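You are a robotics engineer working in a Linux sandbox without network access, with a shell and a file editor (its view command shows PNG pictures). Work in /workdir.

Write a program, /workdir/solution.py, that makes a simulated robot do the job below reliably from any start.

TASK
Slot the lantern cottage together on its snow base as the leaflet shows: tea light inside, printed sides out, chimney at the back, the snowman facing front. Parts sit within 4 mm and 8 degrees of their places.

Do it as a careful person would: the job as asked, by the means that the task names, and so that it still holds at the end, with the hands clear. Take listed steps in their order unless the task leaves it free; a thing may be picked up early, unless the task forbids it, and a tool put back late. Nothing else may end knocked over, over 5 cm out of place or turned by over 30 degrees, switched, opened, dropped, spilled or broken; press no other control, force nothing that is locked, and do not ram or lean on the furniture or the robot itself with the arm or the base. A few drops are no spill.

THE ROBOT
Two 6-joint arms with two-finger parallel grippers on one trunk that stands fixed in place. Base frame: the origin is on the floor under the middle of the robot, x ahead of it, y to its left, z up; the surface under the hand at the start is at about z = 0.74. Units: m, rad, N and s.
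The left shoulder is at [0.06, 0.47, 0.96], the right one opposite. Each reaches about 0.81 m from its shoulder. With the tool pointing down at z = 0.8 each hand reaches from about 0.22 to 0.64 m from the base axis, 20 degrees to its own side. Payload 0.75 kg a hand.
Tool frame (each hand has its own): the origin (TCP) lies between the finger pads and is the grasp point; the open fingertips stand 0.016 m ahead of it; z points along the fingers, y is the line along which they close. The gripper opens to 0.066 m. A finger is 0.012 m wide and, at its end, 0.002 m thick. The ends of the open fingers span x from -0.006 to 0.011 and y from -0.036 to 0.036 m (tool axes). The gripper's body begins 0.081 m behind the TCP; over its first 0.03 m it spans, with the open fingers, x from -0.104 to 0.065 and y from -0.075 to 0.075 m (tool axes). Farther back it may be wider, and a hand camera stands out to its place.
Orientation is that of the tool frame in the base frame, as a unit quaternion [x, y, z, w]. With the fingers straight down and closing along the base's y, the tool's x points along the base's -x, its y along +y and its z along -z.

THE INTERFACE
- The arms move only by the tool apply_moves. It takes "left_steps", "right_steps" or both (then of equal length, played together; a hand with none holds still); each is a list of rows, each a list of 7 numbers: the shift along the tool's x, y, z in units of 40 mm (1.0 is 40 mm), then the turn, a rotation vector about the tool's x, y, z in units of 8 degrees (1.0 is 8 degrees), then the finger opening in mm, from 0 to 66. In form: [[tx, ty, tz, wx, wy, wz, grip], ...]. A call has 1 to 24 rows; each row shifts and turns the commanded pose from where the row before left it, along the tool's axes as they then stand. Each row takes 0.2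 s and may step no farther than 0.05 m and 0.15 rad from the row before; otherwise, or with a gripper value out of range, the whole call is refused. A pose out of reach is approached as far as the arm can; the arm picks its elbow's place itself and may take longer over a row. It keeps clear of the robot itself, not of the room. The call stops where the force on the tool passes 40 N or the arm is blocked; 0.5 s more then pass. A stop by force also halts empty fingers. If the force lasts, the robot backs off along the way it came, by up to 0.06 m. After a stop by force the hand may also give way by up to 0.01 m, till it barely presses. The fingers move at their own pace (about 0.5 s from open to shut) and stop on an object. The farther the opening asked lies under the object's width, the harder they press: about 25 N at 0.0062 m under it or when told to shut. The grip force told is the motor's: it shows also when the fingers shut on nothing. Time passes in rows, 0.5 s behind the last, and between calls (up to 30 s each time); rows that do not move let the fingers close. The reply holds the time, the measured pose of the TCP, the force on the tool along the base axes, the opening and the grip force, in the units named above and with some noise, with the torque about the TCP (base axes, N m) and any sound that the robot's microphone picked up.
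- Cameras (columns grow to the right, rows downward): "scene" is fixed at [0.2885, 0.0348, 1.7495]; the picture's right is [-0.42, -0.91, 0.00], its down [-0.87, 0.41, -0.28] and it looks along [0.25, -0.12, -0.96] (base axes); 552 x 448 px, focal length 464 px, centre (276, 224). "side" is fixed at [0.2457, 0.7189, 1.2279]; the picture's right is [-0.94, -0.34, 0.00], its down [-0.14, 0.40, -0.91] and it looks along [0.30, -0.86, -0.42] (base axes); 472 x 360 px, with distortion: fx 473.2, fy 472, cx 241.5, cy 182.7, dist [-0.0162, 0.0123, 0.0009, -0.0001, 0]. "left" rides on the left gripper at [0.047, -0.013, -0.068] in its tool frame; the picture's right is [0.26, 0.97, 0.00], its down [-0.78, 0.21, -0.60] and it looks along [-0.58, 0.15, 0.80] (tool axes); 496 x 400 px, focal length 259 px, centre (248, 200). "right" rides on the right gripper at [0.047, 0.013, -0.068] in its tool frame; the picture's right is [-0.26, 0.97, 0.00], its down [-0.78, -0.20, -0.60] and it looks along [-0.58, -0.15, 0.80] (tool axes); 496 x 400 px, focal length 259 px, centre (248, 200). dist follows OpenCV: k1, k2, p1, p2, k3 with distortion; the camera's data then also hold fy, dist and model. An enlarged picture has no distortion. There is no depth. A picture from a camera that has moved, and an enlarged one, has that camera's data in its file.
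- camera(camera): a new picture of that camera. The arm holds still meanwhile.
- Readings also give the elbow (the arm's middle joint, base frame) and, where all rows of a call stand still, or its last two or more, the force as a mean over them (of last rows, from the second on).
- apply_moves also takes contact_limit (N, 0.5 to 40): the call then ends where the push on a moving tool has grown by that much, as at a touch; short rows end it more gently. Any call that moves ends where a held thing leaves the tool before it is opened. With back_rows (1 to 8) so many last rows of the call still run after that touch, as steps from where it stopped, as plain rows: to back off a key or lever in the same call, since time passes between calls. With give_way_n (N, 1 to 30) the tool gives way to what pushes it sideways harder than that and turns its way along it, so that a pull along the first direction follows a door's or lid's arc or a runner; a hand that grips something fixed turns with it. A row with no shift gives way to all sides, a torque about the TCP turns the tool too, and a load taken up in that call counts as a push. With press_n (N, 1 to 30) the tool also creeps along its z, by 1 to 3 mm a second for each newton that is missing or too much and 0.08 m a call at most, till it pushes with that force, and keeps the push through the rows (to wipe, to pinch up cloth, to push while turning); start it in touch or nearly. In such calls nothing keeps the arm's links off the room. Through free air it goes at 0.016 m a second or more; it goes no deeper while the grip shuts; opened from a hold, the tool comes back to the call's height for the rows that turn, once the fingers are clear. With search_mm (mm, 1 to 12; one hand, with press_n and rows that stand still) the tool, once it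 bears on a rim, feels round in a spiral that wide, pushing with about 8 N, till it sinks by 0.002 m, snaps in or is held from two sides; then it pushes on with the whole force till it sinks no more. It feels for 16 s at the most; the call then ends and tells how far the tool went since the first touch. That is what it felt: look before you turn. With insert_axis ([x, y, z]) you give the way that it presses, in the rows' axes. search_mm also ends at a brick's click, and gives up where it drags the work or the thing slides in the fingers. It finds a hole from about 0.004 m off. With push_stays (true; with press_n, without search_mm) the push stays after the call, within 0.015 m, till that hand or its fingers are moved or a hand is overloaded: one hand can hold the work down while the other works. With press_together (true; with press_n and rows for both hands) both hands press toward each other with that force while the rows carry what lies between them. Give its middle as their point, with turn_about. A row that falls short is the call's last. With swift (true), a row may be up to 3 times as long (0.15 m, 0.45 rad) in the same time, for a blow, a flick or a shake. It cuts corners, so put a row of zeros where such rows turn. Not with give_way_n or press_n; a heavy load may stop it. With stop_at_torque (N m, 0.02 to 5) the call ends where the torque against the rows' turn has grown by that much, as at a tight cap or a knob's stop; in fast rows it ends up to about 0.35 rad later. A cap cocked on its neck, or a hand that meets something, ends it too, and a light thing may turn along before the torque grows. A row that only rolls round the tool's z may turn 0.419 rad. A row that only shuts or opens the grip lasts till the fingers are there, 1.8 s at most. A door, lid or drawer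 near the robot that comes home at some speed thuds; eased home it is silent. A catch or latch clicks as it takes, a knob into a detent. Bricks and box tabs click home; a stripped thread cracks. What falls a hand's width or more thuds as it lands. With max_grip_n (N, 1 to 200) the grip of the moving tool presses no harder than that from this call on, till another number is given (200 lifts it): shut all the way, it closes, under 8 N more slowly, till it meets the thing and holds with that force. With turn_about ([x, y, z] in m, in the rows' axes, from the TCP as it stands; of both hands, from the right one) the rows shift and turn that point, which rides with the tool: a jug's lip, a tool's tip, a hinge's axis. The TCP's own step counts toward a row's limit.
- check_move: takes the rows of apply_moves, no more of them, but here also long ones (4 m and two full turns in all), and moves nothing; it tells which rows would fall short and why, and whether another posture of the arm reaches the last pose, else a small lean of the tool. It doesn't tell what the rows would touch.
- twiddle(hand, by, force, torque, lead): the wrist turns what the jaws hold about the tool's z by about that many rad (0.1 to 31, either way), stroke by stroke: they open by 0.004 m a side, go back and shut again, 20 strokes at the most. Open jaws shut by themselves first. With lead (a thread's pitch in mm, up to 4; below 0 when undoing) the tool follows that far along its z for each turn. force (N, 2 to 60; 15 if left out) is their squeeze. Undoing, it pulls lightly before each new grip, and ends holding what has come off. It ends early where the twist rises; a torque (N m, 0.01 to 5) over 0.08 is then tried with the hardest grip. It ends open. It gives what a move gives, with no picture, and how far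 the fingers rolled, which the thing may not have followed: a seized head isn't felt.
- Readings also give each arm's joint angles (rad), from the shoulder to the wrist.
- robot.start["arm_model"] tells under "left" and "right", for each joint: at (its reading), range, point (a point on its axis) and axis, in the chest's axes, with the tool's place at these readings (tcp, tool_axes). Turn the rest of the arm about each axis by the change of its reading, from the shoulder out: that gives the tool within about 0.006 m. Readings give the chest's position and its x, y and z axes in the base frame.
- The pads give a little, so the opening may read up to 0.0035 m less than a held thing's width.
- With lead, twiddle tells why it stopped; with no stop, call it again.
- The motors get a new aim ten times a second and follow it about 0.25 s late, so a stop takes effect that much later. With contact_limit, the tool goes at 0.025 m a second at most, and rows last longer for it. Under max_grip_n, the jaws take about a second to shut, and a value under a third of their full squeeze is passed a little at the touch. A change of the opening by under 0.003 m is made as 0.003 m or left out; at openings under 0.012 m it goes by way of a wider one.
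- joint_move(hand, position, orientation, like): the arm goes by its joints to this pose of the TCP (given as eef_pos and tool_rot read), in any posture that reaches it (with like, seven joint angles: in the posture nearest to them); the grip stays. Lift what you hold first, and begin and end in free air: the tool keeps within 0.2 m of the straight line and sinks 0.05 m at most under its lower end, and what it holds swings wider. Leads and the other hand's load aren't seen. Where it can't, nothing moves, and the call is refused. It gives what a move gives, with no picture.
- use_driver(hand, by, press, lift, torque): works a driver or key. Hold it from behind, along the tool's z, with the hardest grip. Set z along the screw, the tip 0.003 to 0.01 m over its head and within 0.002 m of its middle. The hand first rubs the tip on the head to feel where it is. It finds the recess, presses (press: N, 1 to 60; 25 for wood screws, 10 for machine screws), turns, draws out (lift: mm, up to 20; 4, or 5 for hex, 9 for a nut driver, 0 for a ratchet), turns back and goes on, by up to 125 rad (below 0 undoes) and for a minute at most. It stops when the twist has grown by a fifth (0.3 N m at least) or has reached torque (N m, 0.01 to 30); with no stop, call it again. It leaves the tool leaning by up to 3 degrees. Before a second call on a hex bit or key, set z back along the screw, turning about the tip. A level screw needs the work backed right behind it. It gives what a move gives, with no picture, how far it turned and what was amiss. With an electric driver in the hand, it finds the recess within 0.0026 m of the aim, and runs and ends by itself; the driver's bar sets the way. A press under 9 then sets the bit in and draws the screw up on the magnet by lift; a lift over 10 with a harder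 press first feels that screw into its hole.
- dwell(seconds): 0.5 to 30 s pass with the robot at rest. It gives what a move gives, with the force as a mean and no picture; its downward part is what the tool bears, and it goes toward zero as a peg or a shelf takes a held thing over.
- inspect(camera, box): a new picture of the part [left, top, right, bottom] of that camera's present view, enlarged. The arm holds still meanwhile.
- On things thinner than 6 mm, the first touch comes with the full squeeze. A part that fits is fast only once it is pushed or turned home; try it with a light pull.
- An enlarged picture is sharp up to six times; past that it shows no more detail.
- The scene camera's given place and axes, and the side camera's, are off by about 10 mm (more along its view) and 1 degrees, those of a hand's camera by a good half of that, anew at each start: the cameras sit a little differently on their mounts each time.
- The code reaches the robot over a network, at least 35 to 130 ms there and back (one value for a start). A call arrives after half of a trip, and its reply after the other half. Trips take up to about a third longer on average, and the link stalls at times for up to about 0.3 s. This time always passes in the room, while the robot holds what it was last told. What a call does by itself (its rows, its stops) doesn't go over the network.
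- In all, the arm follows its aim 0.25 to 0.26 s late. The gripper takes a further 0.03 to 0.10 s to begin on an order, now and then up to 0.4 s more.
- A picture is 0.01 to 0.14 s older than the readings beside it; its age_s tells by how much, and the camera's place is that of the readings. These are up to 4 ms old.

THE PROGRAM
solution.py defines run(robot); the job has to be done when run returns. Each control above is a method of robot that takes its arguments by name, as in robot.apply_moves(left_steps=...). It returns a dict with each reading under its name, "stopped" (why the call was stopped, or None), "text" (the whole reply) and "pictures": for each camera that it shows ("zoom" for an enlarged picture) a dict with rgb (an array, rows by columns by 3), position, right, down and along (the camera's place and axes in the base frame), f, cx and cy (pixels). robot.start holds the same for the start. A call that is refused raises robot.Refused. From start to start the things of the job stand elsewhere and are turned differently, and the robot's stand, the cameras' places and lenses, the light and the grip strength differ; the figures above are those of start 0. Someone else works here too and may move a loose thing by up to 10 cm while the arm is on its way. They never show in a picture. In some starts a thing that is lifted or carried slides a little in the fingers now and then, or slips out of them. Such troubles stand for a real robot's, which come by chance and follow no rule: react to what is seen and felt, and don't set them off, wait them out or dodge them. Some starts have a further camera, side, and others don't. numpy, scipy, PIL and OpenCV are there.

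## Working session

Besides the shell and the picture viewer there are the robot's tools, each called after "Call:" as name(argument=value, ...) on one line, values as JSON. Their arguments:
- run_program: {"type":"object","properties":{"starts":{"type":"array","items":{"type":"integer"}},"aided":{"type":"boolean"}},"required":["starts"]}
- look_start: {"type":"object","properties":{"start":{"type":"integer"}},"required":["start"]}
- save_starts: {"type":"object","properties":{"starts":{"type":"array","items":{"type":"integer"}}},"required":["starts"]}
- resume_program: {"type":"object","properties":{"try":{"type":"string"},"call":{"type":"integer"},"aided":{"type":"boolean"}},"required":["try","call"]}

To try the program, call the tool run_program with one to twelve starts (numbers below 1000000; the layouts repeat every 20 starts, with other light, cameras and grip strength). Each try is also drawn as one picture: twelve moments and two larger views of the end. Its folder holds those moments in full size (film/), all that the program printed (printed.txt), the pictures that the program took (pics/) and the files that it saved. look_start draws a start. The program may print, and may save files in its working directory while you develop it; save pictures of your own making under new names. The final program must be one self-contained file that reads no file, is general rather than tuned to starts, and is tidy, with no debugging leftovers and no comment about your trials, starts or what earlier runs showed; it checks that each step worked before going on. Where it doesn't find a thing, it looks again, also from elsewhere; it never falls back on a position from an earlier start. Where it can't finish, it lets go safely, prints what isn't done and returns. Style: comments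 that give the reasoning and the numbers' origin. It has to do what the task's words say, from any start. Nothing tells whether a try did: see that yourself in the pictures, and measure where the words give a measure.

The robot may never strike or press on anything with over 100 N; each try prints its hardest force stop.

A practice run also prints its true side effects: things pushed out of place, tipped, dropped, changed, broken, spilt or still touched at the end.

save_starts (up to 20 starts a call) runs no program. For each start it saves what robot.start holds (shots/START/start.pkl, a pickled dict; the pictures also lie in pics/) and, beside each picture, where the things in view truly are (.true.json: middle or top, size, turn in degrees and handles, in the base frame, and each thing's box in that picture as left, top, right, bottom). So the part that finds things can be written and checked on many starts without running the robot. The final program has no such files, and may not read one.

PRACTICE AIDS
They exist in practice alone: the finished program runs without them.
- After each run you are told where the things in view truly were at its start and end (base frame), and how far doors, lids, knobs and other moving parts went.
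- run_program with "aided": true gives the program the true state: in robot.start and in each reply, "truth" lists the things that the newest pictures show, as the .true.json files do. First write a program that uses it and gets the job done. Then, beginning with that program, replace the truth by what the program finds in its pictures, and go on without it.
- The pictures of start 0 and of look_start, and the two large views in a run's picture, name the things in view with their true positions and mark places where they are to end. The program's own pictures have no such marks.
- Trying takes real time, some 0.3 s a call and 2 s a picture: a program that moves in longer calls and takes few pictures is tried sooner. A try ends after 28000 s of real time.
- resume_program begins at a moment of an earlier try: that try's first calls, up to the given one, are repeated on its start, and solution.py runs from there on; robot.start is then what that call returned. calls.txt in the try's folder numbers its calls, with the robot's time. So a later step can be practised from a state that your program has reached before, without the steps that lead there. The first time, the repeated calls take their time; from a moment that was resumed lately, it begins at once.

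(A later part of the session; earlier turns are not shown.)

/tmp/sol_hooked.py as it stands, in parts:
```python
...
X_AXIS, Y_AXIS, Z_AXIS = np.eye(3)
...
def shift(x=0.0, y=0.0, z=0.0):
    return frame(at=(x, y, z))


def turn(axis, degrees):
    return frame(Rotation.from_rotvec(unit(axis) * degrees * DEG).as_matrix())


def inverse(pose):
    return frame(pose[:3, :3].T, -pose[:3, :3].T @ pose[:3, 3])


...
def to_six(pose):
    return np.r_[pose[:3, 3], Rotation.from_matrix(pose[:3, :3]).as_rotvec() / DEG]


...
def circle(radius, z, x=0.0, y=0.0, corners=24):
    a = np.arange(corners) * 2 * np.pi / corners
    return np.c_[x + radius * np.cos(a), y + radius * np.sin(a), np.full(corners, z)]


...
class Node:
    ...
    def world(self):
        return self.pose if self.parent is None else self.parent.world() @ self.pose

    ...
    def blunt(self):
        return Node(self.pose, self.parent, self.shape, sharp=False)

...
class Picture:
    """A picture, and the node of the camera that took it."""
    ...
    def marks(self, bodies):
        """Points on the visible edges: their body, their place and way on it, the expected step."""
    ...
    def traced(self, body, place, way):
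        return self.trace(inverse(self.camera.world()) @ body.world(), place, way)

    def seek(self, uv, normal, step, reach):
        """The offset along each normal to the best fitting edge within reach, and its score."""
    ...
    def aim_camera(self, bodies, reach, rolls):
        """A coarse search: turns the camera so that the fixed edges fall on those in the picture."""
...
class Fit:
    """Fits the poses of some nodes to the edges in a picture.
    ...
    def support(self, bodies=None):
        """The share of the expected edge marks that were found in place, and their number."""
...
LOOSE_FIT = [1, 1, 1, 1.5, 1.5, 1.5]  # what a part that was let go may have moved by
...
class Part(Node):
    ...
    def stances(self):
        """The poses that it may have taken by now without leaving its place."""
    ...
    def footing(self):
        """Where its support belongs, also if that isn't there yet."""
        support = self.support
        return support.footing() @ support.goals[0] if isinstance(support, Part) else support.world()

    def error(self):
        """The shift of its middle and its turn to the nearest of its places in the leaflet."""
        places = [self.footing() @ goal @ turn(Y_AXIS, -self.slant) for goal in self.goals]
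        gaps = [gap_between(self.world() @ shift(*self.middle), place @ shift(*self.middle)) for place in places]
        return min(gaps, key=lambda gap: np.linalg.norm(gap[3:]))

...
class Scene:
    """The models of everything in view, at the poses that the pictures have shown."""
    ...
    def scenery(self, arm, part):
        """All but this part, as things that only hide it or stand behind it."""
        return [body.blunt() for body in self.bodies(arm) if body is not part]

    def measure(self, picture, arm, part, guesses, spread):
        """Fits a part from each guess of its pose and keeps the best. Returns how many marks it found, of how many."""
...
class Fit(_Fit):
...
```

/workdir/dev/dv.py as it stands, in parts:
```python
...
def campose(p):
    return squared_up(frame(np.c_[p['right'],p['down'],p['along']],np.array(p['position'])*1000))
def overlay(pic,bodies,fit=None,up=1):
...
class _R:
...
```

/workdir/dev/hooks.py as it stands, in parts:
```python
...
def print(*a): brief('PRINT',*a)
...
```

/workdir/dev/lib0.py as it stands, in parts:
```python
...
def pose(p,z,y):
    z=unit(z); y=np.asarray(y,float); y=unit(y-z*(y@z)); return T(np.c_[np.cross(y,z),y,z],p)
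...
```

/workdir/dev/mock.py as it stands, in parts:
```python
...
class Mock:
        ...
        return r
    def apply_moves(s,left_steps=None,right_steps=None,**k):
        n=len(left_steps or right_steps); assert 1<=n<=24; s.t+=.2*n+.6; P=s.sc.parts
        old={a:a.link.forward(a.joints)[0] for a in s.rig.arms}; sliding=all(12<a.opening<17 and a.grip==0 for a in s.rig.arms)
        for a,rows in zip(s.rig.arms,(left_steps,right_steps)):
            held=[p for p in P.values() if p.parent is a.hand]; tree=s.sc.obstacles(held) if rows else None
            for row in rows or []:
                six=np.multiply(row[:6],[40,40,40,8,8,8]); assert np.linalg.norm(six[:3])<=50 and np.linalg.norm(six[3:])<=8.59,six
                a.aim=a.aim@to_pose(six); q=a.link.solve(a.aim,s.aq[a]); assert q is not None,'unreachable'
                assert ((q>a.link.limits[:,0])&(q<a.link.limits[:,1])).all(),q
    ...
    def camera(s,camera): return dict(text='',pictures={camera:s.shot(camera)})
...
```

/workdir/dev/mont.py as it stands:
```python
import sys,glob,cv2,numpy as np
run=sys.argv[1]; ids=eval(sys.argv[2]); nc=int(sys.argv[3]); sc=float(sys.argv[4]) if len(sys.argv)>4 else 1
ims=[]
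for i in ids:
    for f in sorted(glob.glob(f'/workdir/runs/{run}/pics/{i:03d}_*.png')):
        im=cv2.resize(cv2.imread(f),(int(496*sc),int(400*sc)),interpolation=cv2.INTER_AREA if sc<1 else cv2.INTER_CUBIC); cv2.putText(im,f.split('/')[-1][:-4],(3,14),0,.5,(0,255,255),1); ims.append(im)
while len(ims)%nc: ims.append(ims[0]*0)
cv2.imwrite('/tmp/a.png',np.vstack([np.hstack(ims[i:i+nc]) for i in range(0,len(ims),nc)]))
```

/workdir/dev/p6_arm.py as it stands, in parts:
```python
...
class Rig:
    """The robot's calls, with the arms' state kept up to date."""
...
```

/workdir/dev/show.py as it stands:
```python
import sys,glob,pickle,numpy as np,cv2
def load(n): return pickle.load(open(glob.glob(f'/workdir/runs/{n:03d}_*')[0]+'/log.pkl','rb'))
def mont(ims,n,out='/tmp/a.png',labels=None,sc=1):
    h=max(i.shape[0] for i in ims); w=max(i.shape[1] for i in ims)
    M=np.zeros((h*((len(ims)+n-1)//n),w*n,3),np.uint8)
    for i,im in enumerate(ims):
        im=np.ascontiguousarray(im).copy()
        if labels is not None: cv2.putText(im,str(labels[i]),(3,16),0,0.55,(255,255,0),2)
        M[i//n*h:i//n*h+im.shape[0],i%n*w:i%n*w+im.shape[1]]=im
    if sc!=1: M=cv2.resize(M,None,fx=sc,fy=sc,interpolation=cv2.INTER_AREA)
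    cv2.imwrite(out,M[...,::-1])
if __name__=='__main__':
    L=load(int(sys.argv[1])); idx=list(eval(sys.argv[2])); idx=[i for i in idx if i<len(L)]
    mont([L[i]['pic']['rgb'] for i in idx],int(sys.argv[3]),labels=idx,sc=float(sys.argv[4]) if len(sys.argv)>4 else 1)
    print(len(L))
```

View /tmp/a.png

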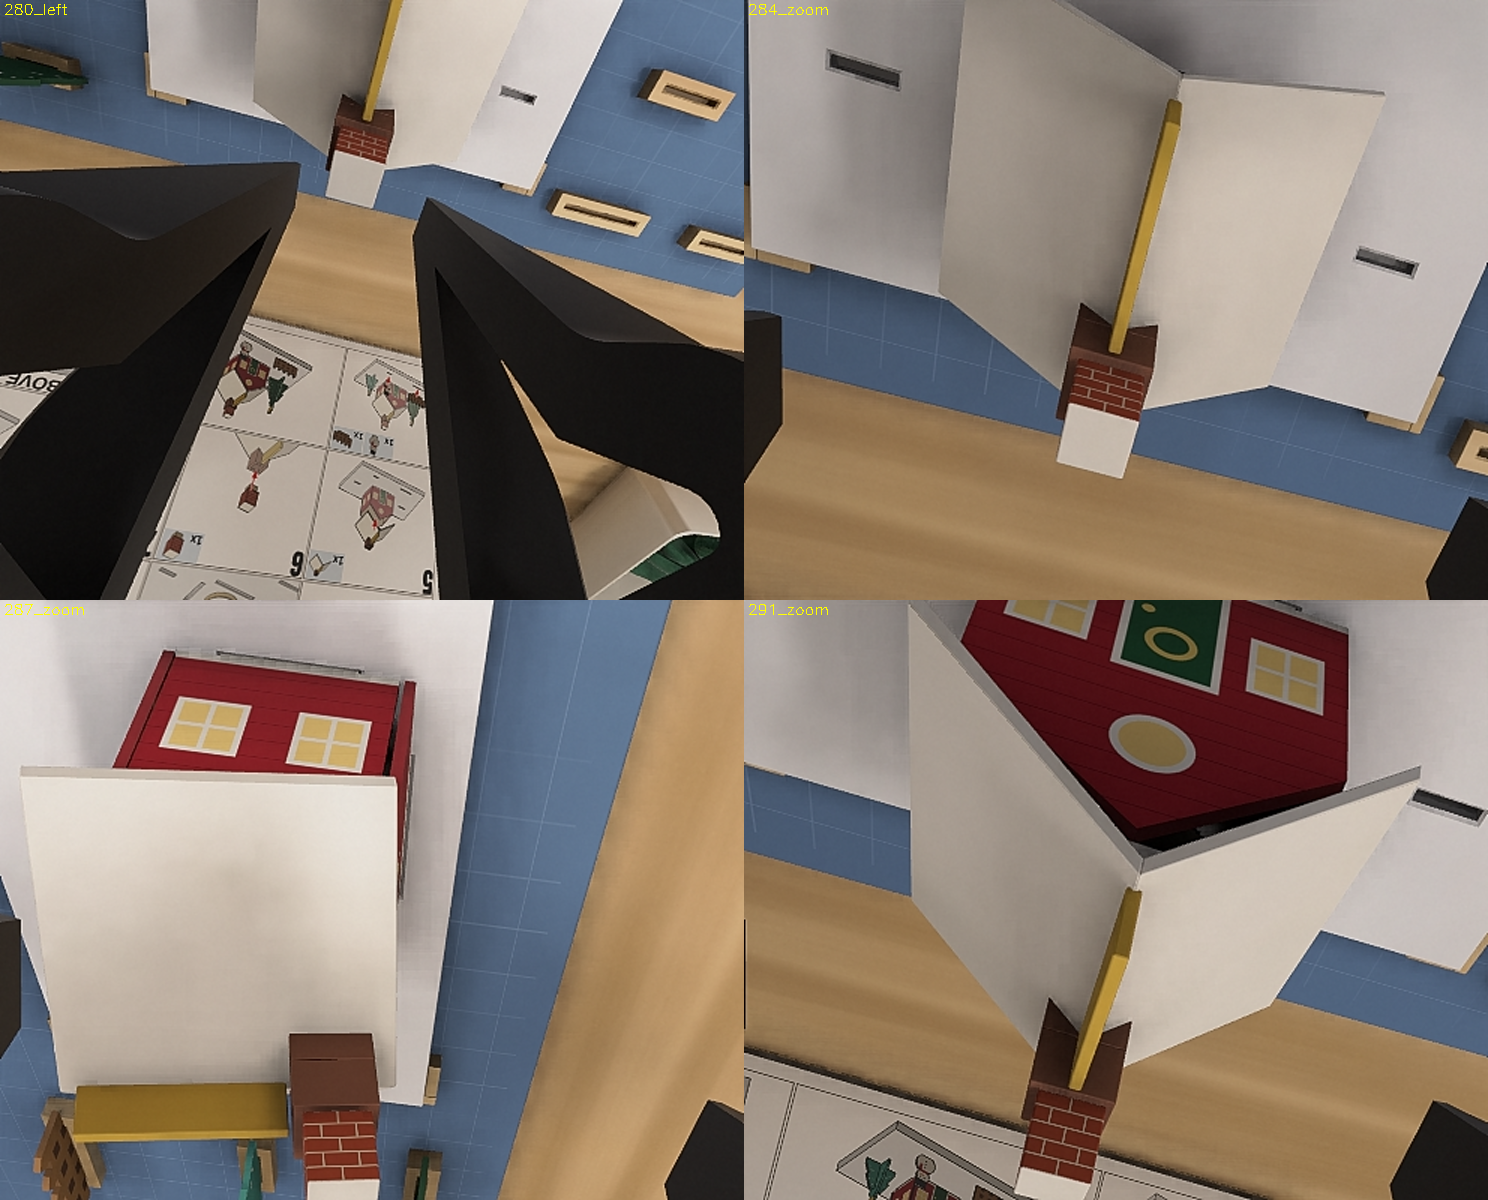

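View /workdir/runs/064_start2007/film.png

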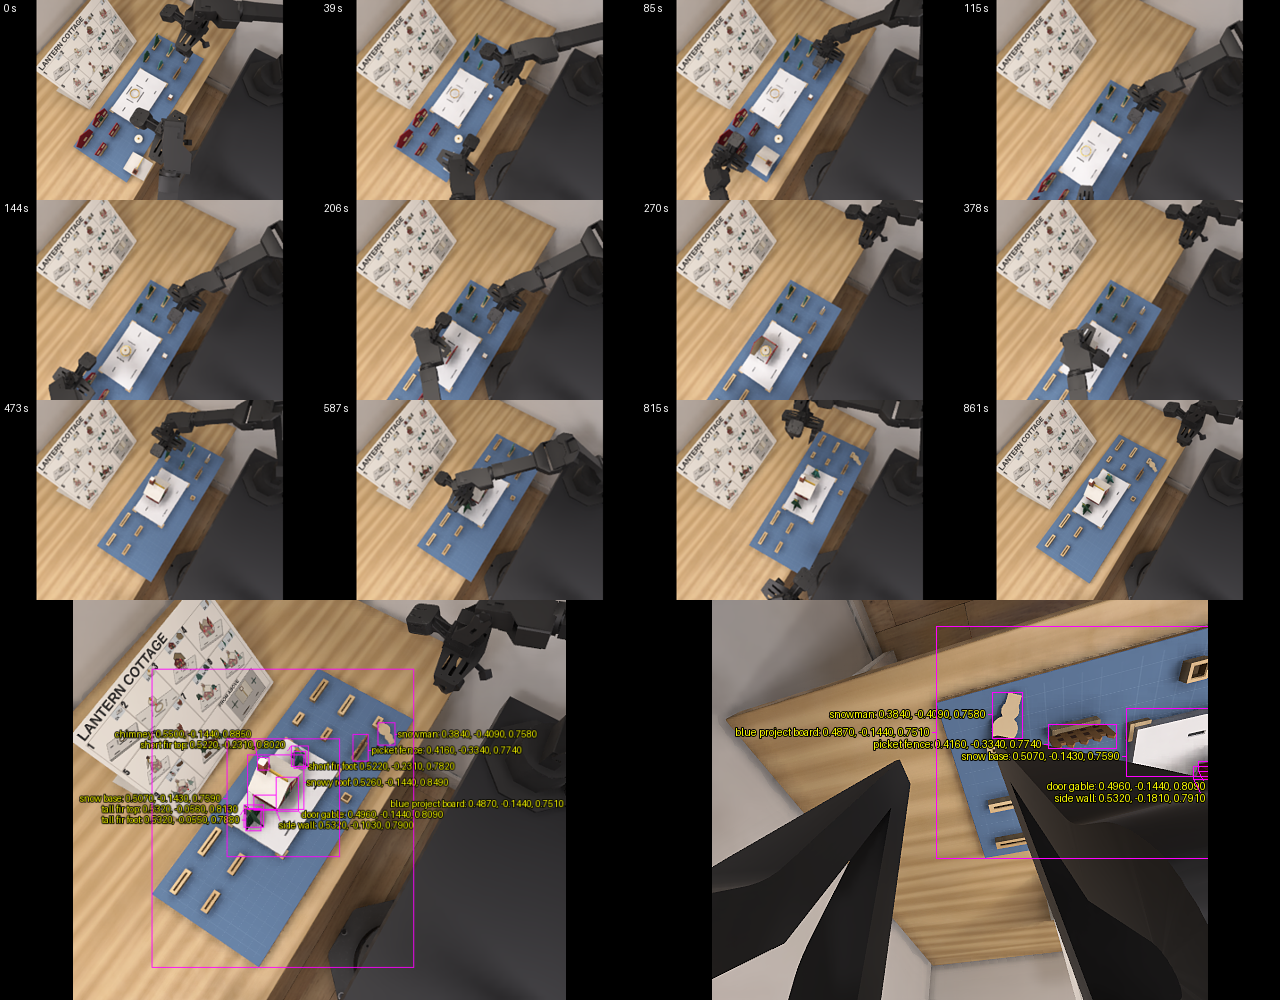

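```bash
cd /workdir && ls runs/064_start2007/pics | grep png | sed -n 85,175p | sed 's/.png//' | tr '\n' ' '; echo; sed -n 300,420p runs/064_start2007/calls.txt | sed 's/apply_moves/m/;s/ s / /' | tr '\n' ';'; ls runs/064_start2007/film
```

```text
312_right 316_right 318_right 320_right 321_zoom 333_right 335_right 341_right 344_right 345_right 348_right 349_zoom 358_right 359_zoom 366_right 367_right 368_zoom 370_right 371_zoom 383_right 386_right 396_right 397_right 399_right 405_right 406_right 407_right 412_right 413_right 414_right 415_right 416_right 417_right 424_right 427_right 429_right 431_right 433_right 438_right 440_right 441_right 443_right 444_zoom 448_right 449_zoom 451_right 452_zoom 461_right 463_right 471_right 473_right 476_right 478_right 480_right 482_right 484_right 487_right 489_right 491_left 493_left 495_left 497_right 499_right 501_right 503_right 505_right 507_right 510_left 512_left 514_left 517_right 519_left 528_left 529_right 
300 545.1 m;301 545.1 camera;302 550.6 m;303 554.4 m;304 554.5 camera;305 555.3 camera;306 557.2 m;307 557.3 camera;308 557.7 inspect;309 559.4 m;310 560.8 m;311 562.2 m;312 563.6 m;313 565.0 m;314 566.3 m;315 567.5 m;316 568.7 m;317 568.8 camera;318 569.1 inspect;319 570.9 m;320 572.3 m;321 573.7 m;322 575.0 m;323 575.8 m;324 577.3 m;325 577.4 camera;326 578.3 camera;327 578.7 inspect;328 580.7 m;329 580.8 camera;330 581.1 inspect;331 582.9 m;332 584.3 m;333 585.7 m;334 586.9 m;335 588.1 m;336 589.3 m;337 590.3 m;338 591.2 m;339 592.5 m;340 594.5 m;341 594.5 camera;342 599.6 m;343 602.5 m;344 602.6 camera;345 605.8 m;346 606.9 m;347 608.9 m;348 610.8 m;349 612.1 m;350 613.1 m;351 615.6 m;352 616.6 m;353 617.6 m;354 617.7 camera;355 620.1 camera;356 623.4 camera;357 626.3 m;358 628.3 m;359 629.2 m;360 630.2 m;361 632.3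 m;362 632.4 camera;363 633.7 camera;364 635.8 camera;365 638.6 m;366 640.6 m;367 641.6 m;368 642.6 m;369 642.7 camera;370 644.8 camera;371 646.9 camera;372 648.5 camera;373 650.2 camera;374 652.6 camera;375 656.1 m;376 658.1 m;377 659.3 m;378 660.3 m;379 661.2 m;380 661.4 camera;381 663.4 m;382 668.0 m;383 668.1 camera;384 674.4 m;385 674.5 camera;386 680.4 m;387 680.5 camera;388 686.4 m;389 686.5 camera;390 689.1 m;391 690.3 m;392 692.3 m;393 692.4 camera;394 697.0 m;395 697.1 camera;396 697.8 camera;397 699.8 m;398 699.9 camera;399 700.1 inspect;400 702.0 m;401 703.2 m;402 704.4 m;403 704.5 camera;404 704.9 inspect;405 706.4 m;406 706.5 camera;407 706.8 inspect;408 708.5 m;409 709.9 m;410 711.1 m;411 712.3 m;412 713.6 m;413 714.5 m;414 715.7 m;415 717.7 m;416 717.8 camera;417 723.9 m;418 723.9 camera;419 725.4 m;420 726.4 m;00_0s.png
01_39s.png
02_85s.png
03_115s.png
04_144s.png
05_206s.png
06_270s.png
07_378s.png
08_473s.png
09_587s.png
10_815s.png
11_861s.png
```

```bash
cd /workdir && python3 dev/mont.py 064_start2007 "[386,396,397,399,405,412,424,427,429,431,433,438,461,463,471,473]" 4 0.8; sed -n 420,440p runs/064_start2007/calls.txt | sed 's/apply_moves/m/;s/ s / /' | tr '\n' ';'; cat runs/064_start2007/printed.txt
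```

```text
420 726.4 m;421 728.4 m;422 729.3 m;423 730.3 m;424 734.6 m;425 734.7 camera;426 739.6 m;427 739.6 camera;428 745.0 m;429 748.0 m;430 748.0 camera;431 752.6 m;432 752.7 camera;433 756.1 m;434 756.2 camera;435 760.1 m;436 760.2 camera;437 765.9 m;438 766.0 camera;439 770.4 m;440 770.5 camera;short fir top: the move was stopped: stopped in row 3 (right hand): the force on the tool passed its limit at 40 N (the readings are from after the stop); the commanded pose is now the measured one
the board isn't seen where it should be
short fir top: the board isn't seen where it should be
the board isn't seen where it should be
short fir top: the board isn't seen where it should be
the move was stopped: stopped in row 2 (right hand): the held thing left the tool; the commanded pose is now the measured one
snowman: the snowman isn't where it was
Giving up: the snowman is nowhere to be seen
Not in place: snowman, fence.
```

View /tmp/a.png

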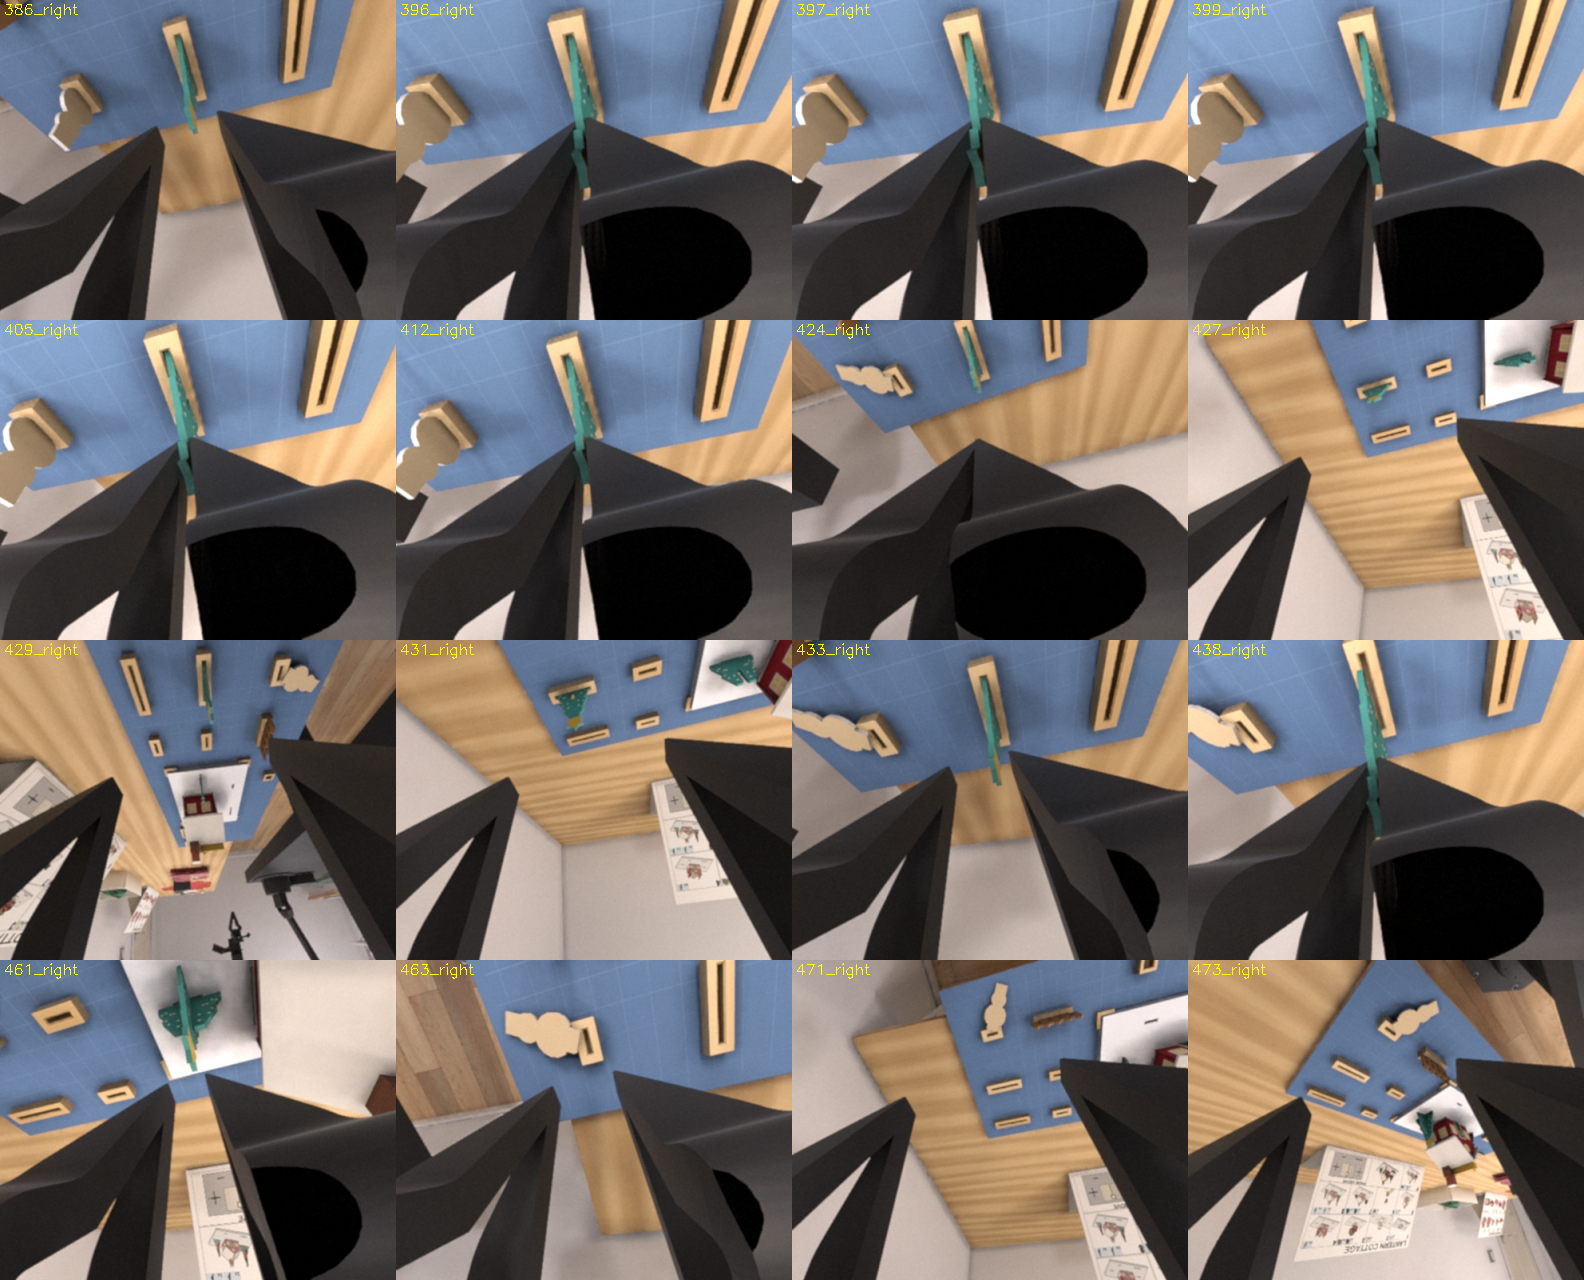

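```bash
cd /workdir && cat dev/dv.py dev/ov.py; grep -n "def chimney_shape" -A14 dev/p3_model.py; grep -n "^WOOD\|^WHITE\|^RED\|BRICK\|^SNOW\|= (.*, .*, .*)" dev/p3_model.py | head -20; cat dev/resume_hook.py
```

```text
import sys,glob,pickle,time,os
D='/workdir/dev/'; sys.path.insert(0,D)
for f in sorted(glob.glob(D+'p[1-9]_*.py')): exec(compile(open(f).read(),f,'exec'))
from show import load,mont
np.set_printoptions(precision=2,suppress=True,linewidth=170)
def campose(p):
    return squared_up(frame(np.c_[p['right'],p['down'],p['along']],np.array(p['position'])*1000))
def overlay(pic,bodies,fit=None,up=1):
    im=cv2.resize(pic.rgb,None,fx=up,fy=up,interpolation=cv2.INTER_CUBIC)
    if fit is None:
        for b,place,way,step in pic.marks(bodies):
            for u in pic.traced(b,place,way)[1]:
                u=np.rint((u+.5)*up-.5).astype(int); im[u[1],u[0]]=(255,0,255) if up==1 else (255,255,0)
    else:
        for m in fit.matches:
            if 1:
                uv=pic.traced(*m[:3])[1]; miss=fit.misses(*m[:4])[2]
                for u,e,s in zip(uv,miss,m[4]):
                    cv2.circle(im,tuple(np.rint((u+.5)*up-.5).astype(int)),1,(0,255,0) if abs(e)<1.5 and s>.25 else (255,0,255),-1)
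    return im
def synth(pic,bodies):
    ids,o,p,c=pic.draw(bodies); return c[ids].clip(0,255).astype('u1')
def rectify(pic,P,a0,a1,b0,b1,sc=6,grid=10,gain=1.0,shape=None):
    """plane: P's y (to the left) and z (up), at P's x=0"""
    a,b=np.meshgrid(np.arange(a1,a0,-1/sc),np.arange(b1,b0,-1/sc))
    uv=pic.project(apply(P,np.stack([0*a,a,b],-1))).astype('f4')
    im=cv2.remap(pic.rgb,uv,None,cv2.INTER_CUBIC)
    im=(255*(im/255.)**(1/gain)).astype('u1')
    o=im.copy()
    for k in range(int(np.ceil(a0/grid))*grid,int(a1)+1,grid):
        x=int(round((a1-k)*sc)); cv2.line(o,(x,0),(x,9999),(255,255,255)); cv2.putText(im,str(k),(x+1,im.shape[0]-3),0,.35,(255,255,0))
    for k in range(int(np.ceil(b0/grid))*grid,int(b1)+1,grid):
        y=int(round((b1-k)*sc)); cv2.line(o,(0,y),(9999,y),(255,255,255)); cv2.putText(im,str(k),(0,y-1),0,.35,(255,255,0))
    im=cv2.addWeighted(im,.75,o,.25,0)
    if shape is not None:
        for e in shape.edges():
            if (e[:,0]<0).all(): cv2.line(im,*[tuple(np.rint(np.array([(a1-p[1])*sc,(b1-p[2])*sc])*8).astype(int)) for p in e],(255,0,255),1,cv2.LINE_AA,3)
    return im
def views(L,B):
    """group pictures by camera pose"""
    cams={}; pics=[]
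    for e in L:
        p=e['pic']; key=(e['cam'],e['r']['t'] if e['cam'] in('left','right') else 0)
        if key not in cams:
            cams[key]=Node(inverse(B)@campose(p),name=e['cam']); cams[key].read=cams[key].pose.copy(); cams[key].r=e['r']; cams[key].pics=[]
        pics.append(Picture(p,cams[key])); cams[key].pics.append(pics[-1])
    return list(cams.values()),pics
BASES={0:(570,-40),1:(420,-40),2:(470,-90),3:(520,-40),7:(520,-140),10:(470,-140),13:(520,-40),18:(520,-40),14:(470,-90),16:(470,-90),15:(520,-90),17:(570,-40),19:(420,-90)}
def base_of(i): return BASES.get(i%20,(470,-40))
class _R:
    def __init__(s,i): s.start=pickle.load(open(f'/workdir/shots/{i%20}/start.pkl','rb'))
def loadlog(prefix): return pickle.load(open(sorted(glob.glob('/workdir/runs/'+prefix+'*'))[0]+'/log.pkl','rb'))
_C={}
def rebuild(e,layout,key='state'):
    import copy
    if 'sc' not in _C: _C['sc']=Scene(Rig(_R(layout),np.eye(4)))
    sc=_C['sc']; rig=sc.rig; st=e[key]; sc.__dict__.pop('look',None)
    rig.reckoner.__dict__.update(copy.deepcopy(st['reck'])); sc.base.pose=st['base'].copy()
    for a in rig.arms:
        d=st['arms'][a.side]; a.joints=d['joints'].copy(); a.hand.pose=d['hand'].copy(); a.camera.pose=d['mount'].copy(); a.opening=d['opening']; a.aim=d.get("aim"); a.sag=d.get("sag"); a.grip=d.get("grip")
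        for sg,t in zip((1,-1),a.tips): t.pose=shift(y=sg*a.opening/2)
    for n,(pose,par,known,placed,*spread) in st["parts"].items():
        p=sc.parts[n]; p.pose=pose.copy(); p.parent={None:None,'left hand':rig.left.hand,'right hand':rig.right.hand}[par]; p.known=known; p.placed=placed; p.spread=spread[0] if spread else p.spread
    arm=rig.arms[e['side']=='right']
    return sc,arm,Picture(e['pic'],arm.camera)
def truth_of(e,key):
    return [t for t in (e['truth'] or []) if key in t['name']]
import sys,glob,pickle; sys.path.insert(0,'/workdir/dev')
from show import mont
d=sorted(glob.glob('/workdir/runs/'+sys.argv[1]+'*'))[0]; L=pickle.load(open(d+'/log.pkl','rb')); idx=[i for i in eval(sys.argv[2]) if i<len(L)]
raw=len(sys.argv)>5
mont([L[i]['pic']['rgb'] if raw else L[i]['overlay'] for i in idx],int(sys.argv[3]),labels=idx,sc=float(sys.argv[4]) if len(sys.argv)>4 else 1)
136:def chimney_shape():
137-    """Its origin is where the peg leaves the body."""
138-    return block(16, 16, 0, 29 - PEG, BRICK, top=WHITE, bottom=(175, 175, 177)).add(block(11, 11, -PEG, 0, TAN))
139-
140-
141-# The gripper, in the tool's frame. A finger is given by its sections: z, the range of x, how far
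142-# its inner face recedes on the -x side, and its thickness.
143-FINGERTIP = 16.0
144-FINGER = [(16, -5, 5, 0, 1.6), (-14, -15.8, 10.6, 3, 15.4), (-30, -21, 15, 4.5, 23), (-40, -25, 21, 5.5, 26),
145-          (-62, -32, 21, 7.7, 26)]
146-SCREEN = FINGER[1:3] + [(-40, -25, 21, 5.5, 30), (-62, -32, 21, 7.7, 44)]  # what it and its slider hide from the camera
147-
148-
149-def finger_shape(sign, sections):
150-    loops = [np.array([[x0, sign * y, z], [x1, sign * y / 6, z], [x1, sign * t, z], [x0, sign * t, z]])[::sign]
7:WHITE, BLUE, GOLD, TAN = (210, 210, 212), (81, 104, 135), (210, 162, 68), (166, 142, 110)
8:WOOD, DARK, BLACK, SHADE = (175, 145, 108), (100, 100, 102), (55, 54, 53), (85, 67, 48)
9:RED, GREEN, TEAL, BROWN = (165, 45, 56), (39, 82, 56), (70, 150, 145), (148, 104, 65)
10:CREAM, FLAME, STAR, CLAY = (221, 221, 214), (255, 195, 90), (235, 188, 70), (170, 115, 92)
11:BRICK, HARDBOARD, GREY, PALE = (146, 80, 59), (150, 115, 80), (150, 158, 178), (235, 232, 232)
12:SNOW, WINDOW = (255, 255, 255), (255, 240, 195)
49:SNOW_STRIP = 2.8  # along the foot of the house
66:    low, high = (np.c_[np.full(len(outline), x), outline] for x in (x0, x1))
138:    return block(16, 16, 0, 29 - PEG, BRICK, top=WHITE, bottom=(175, 175, 177)).add(block(11, 11, -PEG, 0, TAN))

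# ===== resume harness =====
def _run(robot):
    import copy
    now=robot.apply_moves(right_steps=[[0.0]*6+[16.3]]*2,max_grip_n=1); e=pickle.load(open('/workdir/runs/039_start1023/log.pkl','rb'))[98]
    robot.start=pickle.load(open('/workdir/shots/1023/start.pkl','rb'))
    job=Job(robot); sc=job.scene; rig=job.rig; st=e['after']; job.surveyed=True; rig.home=e['home']
    rig.reckoner.__dict__.update(copy.deepcopy(st['reck'])); sc.base.pose=st['base'].copy()
    for a in rig.arms:
        d=st['arms'][a.side]; a.camera.pose=d['mount'].copy(); a.aim=d['aim']; a.sag=d['sag']; a.grip=d['grip']; a.update(now)
    for n,(pose,par,known,placed,spread) in st['parts'].items():
        p=sc.parts[n]; p.pose=pose.copy(); p.known=known; p.placed=placed; p.spread=spread
    rig.right.aim=rig.right.reading; rig.right.grip=16.3; rig.reckoner.doubt_board(8,2)
    brief('trespass',rig.right.trespass(rig.right.hand.pose))
    job.hands.recover(job.parts['snowman'],False)
    brief('trespass',rig.right.trespass(rig.right.hand.pose))
    try: job.build()
    except Exception as error: print('giving up',error)
    job.wind_up()
    print([n for n,p in job.parts.items() if not p.placed])
```

```bash
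cd /workdir && cat > dev/off.py <<'EOF'
exec(open('/workdir/dev/dv.py').read())
import json
def shot(run,n):
    f=glob.glob(f'/workdir/runs/{run}/pics/{n:03d}_*.png')[0]; d=json.load(open(f[:-4]+'.json')); d['rgb']=cv2.imread(f)[...,::-1].copy(); return d
def offscene(layout,placed):
    sc=Scene(Rig(_R(layout),np.eye(4)))
    for n,p in sc.parts.items():
        if n in placed: p.pose=p.footing()@p.goals[0]; p.known=p.placed=True
    return sc
def lock(sc,arm,d,B,opening=66,search=80,skip=()):
    arm.hand.pose=inverse(B)@campose(d)@inverse(arm.camera.pose); o=sc.rig.arms[1-arm.index]; o.hand.pose=shift(0,900,300)
    for sg,t in zip((1,-1),arm.tips): t.pose=shift(y=sg*opening/2)
    pic=Picture(d,arm.camera); mount=arm.camera.pose.copy()
    uns=list(sc.parts.values())[:5]+[sc.parts[n] for n in skip]
    bodies=[b.blunt() if b in uns else b for b in sc.bodies(arm)]
    if search:
        pic.aim_camera(bodies,search,np.linspace(-6,6,7)); arm.hand.pose,arm.camera.pose=arm.camera.world()@inverse(mount),mount.copy()
    fit=Fit(pic,bodies,{arm.hand:[10,10,10,3,3,3]},(24,16,8,5,3))
    return pic,fit,campose(d)@inverse(arm.camera.world())
EOF
cat > /tmp/t.py <<'EOF'
exec(open('/workdir/dev/off.py').read())
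names=['tea light','door gable','back gable','right wall','left wall','roof','chimney']
sc=offscene(5,names); arm=sc.rig.left; B=shift(420,105,750); ims=[]
ch=sc.parts['chimney']
for n,op in ((283,66),(284,66),(280,28),(286,66),(287,66),(290,66),(291,66)):
    ch.pose=ch.footing()@ch.goals[0]
    d=shot('064_start2005',n)
    if n in(286,290): B=B0
    if n==280: B=B0
    pic,fit,B=lock(sc,arm,d,B,op,0 if d['f']>300 else 80,['chimney'])
    if n==283: B0=B
    print(n,fit.support(),to_six(B))
    im=overlay(pic,None,fit)
    r=sc.measure(pic,arm,ch,ch.stances(),LOOSE_FIT); print('  ',r,ch.error())
    for b,pl,w,s in pic.marks(sc.scenery(arm,ch)+[ch]):
        _,uv,nm=pic.traced(b,pl,w); off,q=pic.seek(uv,nm,s,3)
        for u,o,k in zip(uv,off,q): cv2.circle(im,tuple(np.rint(u).astype(int)),1,(0,255,255) if abs(o)<1.5 and k>.25 else (255,128,0),-1)
    ims.append(im)
mont(ims,4)
EOF
python3 /tmp/t.py
```

```text
283 (0.8434065934065934, 307) [390.25  91.82 750.64   1.87  -0.1   -2.94]
   (4, 16) [ 0.01 -0.05 -0.01  0.01  0.01  0.  ]
284 (0.6984126984126984, 220) [390.31  92.   750.6    1.57  -0.27  -3.02]
   (12, 41) [-0.41  0.52 -0.16 -0.42 -0.34  0.17]
280 (0.8148148148148148, 264) [388.71  91.42 750.35   1.9   -0.51  -3.33]
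   (5, 23) [ 0.15 -0.05 -0.06 -0.06  0.07  0.06]
286 (0.6892857142857143, 193) [393.68 112.92 735.12   3.5   -1.75  -4.08]
   (3, 15) [ 0.01  0.41 -0.56 -0.3   0.07  0.05]
287 (0.5571428571428572, 195) [393.38 114.84 738.69   4.32  -0.79  -3.85]
   (3, 24) [-0.54 -0.36  0.54  0.43 -0.29  0.08]
290 (0.7458563535911602, 270) [392.46  85.78 750.01   2.3   -0.9   -3.77]
   (3, 18) [-0.09 -0.02 -0.11 -0.04 -0.1   0.  ]
291 (0.5123456790123457, 166) [391.33  85.96 756.4    1.89   2.32  -4.96]
   (19, 32) [-0.65  0.41 -1.05 -0.52 -0.8  -0.2 ]
```

View /tmp/a.png

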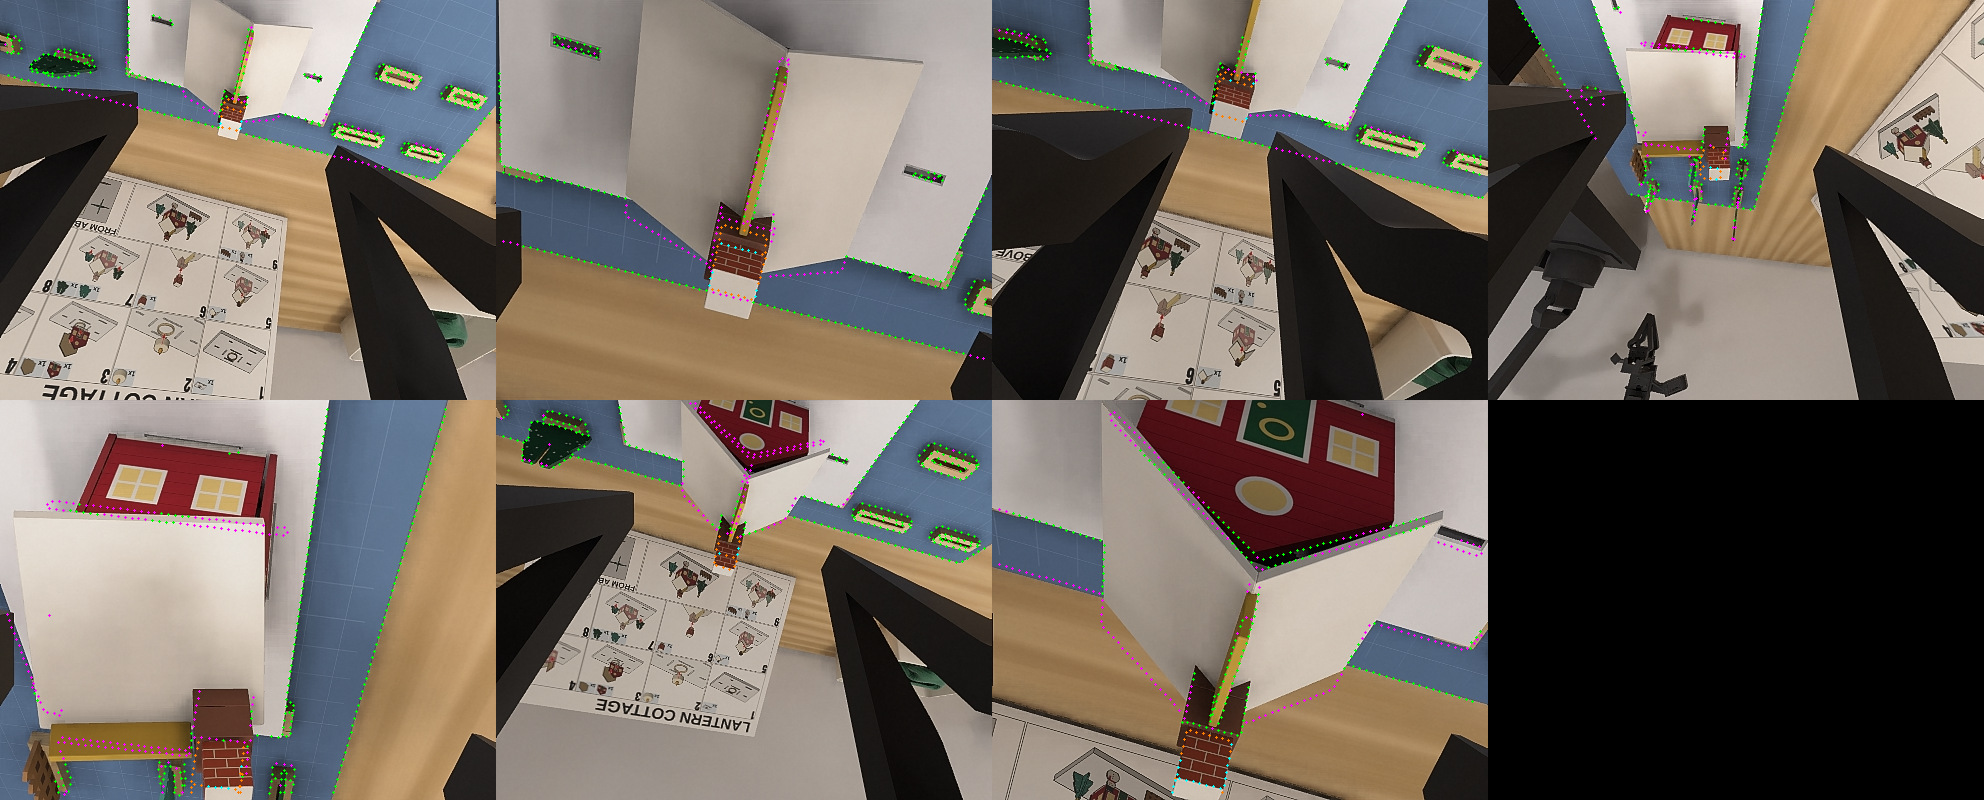

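```bash
cd /workdir && cat > /tmp/t.py <<'EOF'
exec(open('/workdir/dev/off.py').read())
names=['tea light','door gable','back gable','right wall','left wall','roof']
sc=offscene(5,names); arm=sc.rig.left; B0=shift(390,92,750)@turn(Z_AXIS,-3); ims=[]
roof=sc.parts['roof']
for n,op in ((244,3),(250,3),(260,15),(270,16),(271,16),(273,16),(280,28),(283,66),(286,66),(290,66),(293,66),(297,66)):
    roof.pose=roof.footing()@roof.goals[0]
    d=shot('064_start2005',n)
    pic,fit,B=lock(sc,arm,d,B0,op,80,['roof'])
    im=overlay(pic,None,fit)
    g=[roof.pose@shift(x,0,z)@turn(Y_AXIS,a) for x in(-4,0,4) for z,a in((0,0),(4,0),(3,-5),(3,5),(6,-10))]
    r=sc.measure(pic,arm,roof,g,[3,2,3,2,5,2]); print(n,'%.2f'%fit.support()[0],r,to_six(inverse(roof.footing()@roof.goals[0])@roof.pose))
    for b,pl,w,s in pic.marks(sc.scenery(arm,roof)+[roof]):
        _,uv,nm=pic.traced(b,pl,w); off,q=pic.seek(uv,nm,s,3)
        for u,o,k in zip(uv,off,q): cv2.circle(im,tuple(np.rint(u).astype(int)),1,(0,255,255) if abs(o)<1.5 and k>.25 else (255,128,0),-1)
    ims.append(im)
mont(ims,4)
EOF
python3 /tmp/t.py; grep -n "def roof_shape" -A24 dev/p3_model.py
```

```text
244 0.76 (26, 27) [-4.35  0.7   8.48 -0.5  -8.43 -0.75]
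250 0.75 (25, 26) [-4.34  0.72  8.37 -0.51 -8.48 -0.87]
260 0.82 (59, 86) [-1.84  1.26  4.51 -0.46  3.96 -0.95]
270 0.83 (58, 82) [-7.99  0.49  4.08 -1.27  7.57 -0.86]
271 0.83 (56, 84) [-8.07  0.37  4.66 -1.26  7.2  -0.74]
273 0.82 (52, 85) [-8.5   0.78  5.4  -1.23  9.3  -0.87]
280 0.85 (48, 63) [-5.44  0.55  3.25 -0.52  7.81 -1.57]
283 0.89 (47, 63) [-4.35  0.9   0.85 -0.21  9.16 -1.02]
286 0.80 (32, 69) [-1.96  2.29  6.56  0.66  5.11  1.74]
290 0.95 (63, 75) [-3.04  1.16  4.8   0.13 10.09 -1.27]
293 0.71 (34, 56) [-4.44 -0.79 -0.82  0.26  8.73 -0.49]
297 0.65 (49, 58) [-3.01  0.91  2.94  0.25  9.64 -1.11]
121:def roof_shape():
122-    """Its origin lies midway between the eaves, and its ridge runs along x, to the chimney's socket."""
123-    shape = slab([(0, 41.9), (50, 0), (50, 4.2), (0, 45.8)], -40, 40, WHITE)
124-    shape.add(block(49, 3, 43, 59.7, GOLD, -11.5))
125-    return shape.add(holder((19.8, 19.8), (11.8, 11.8), 34, SOCKET_TOP, SOCKET_TOP - 11, CLAY, SOCKET_X, 0))
126-
127-
128-def tea_light_shape():
129-    shape = Shape().prism(circle(18, 0), circle(18, 17), np.multiply(CREAM, 1.6), top=CREAM)  # its side glows
130-    flame = [circle(r, z, corners=8) for r, z in ((2.3, 17), (4.3, 22), (3.2, 27), (0.4, 33))]
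131-    for low, high in zip(flame, flame[1:]):
132-        shape.band(low, high, FLAME)
133-    return shape
134-
135-
136-def chimney_shape():
137-    """Its origin is where the peg leaves the body."""
138-    return block(16, 16, 0, 29 - PEG, BRICK, top=WHITE, bottom=(175, 175, 177)).add(block(11, 11, -PEG, 0, TAN))
139-
140-
141-# The gripper, in the tool's frame. A finger is given by its sections: z, the range of x, how far
142-# its inner face recedes on the -x side, and its thickness.
143-FINGERTIP = 16.0
144-FINGER = [(16, -5, 5, 0, 1.6), (-14, -15.8, 10.6, 3, 15.4), (-30, -21, 15, 4.5, 23), (-40, -25, 21, 5.5, 26),
145-          (-62, -32, 21, 7.7, 26)]
```

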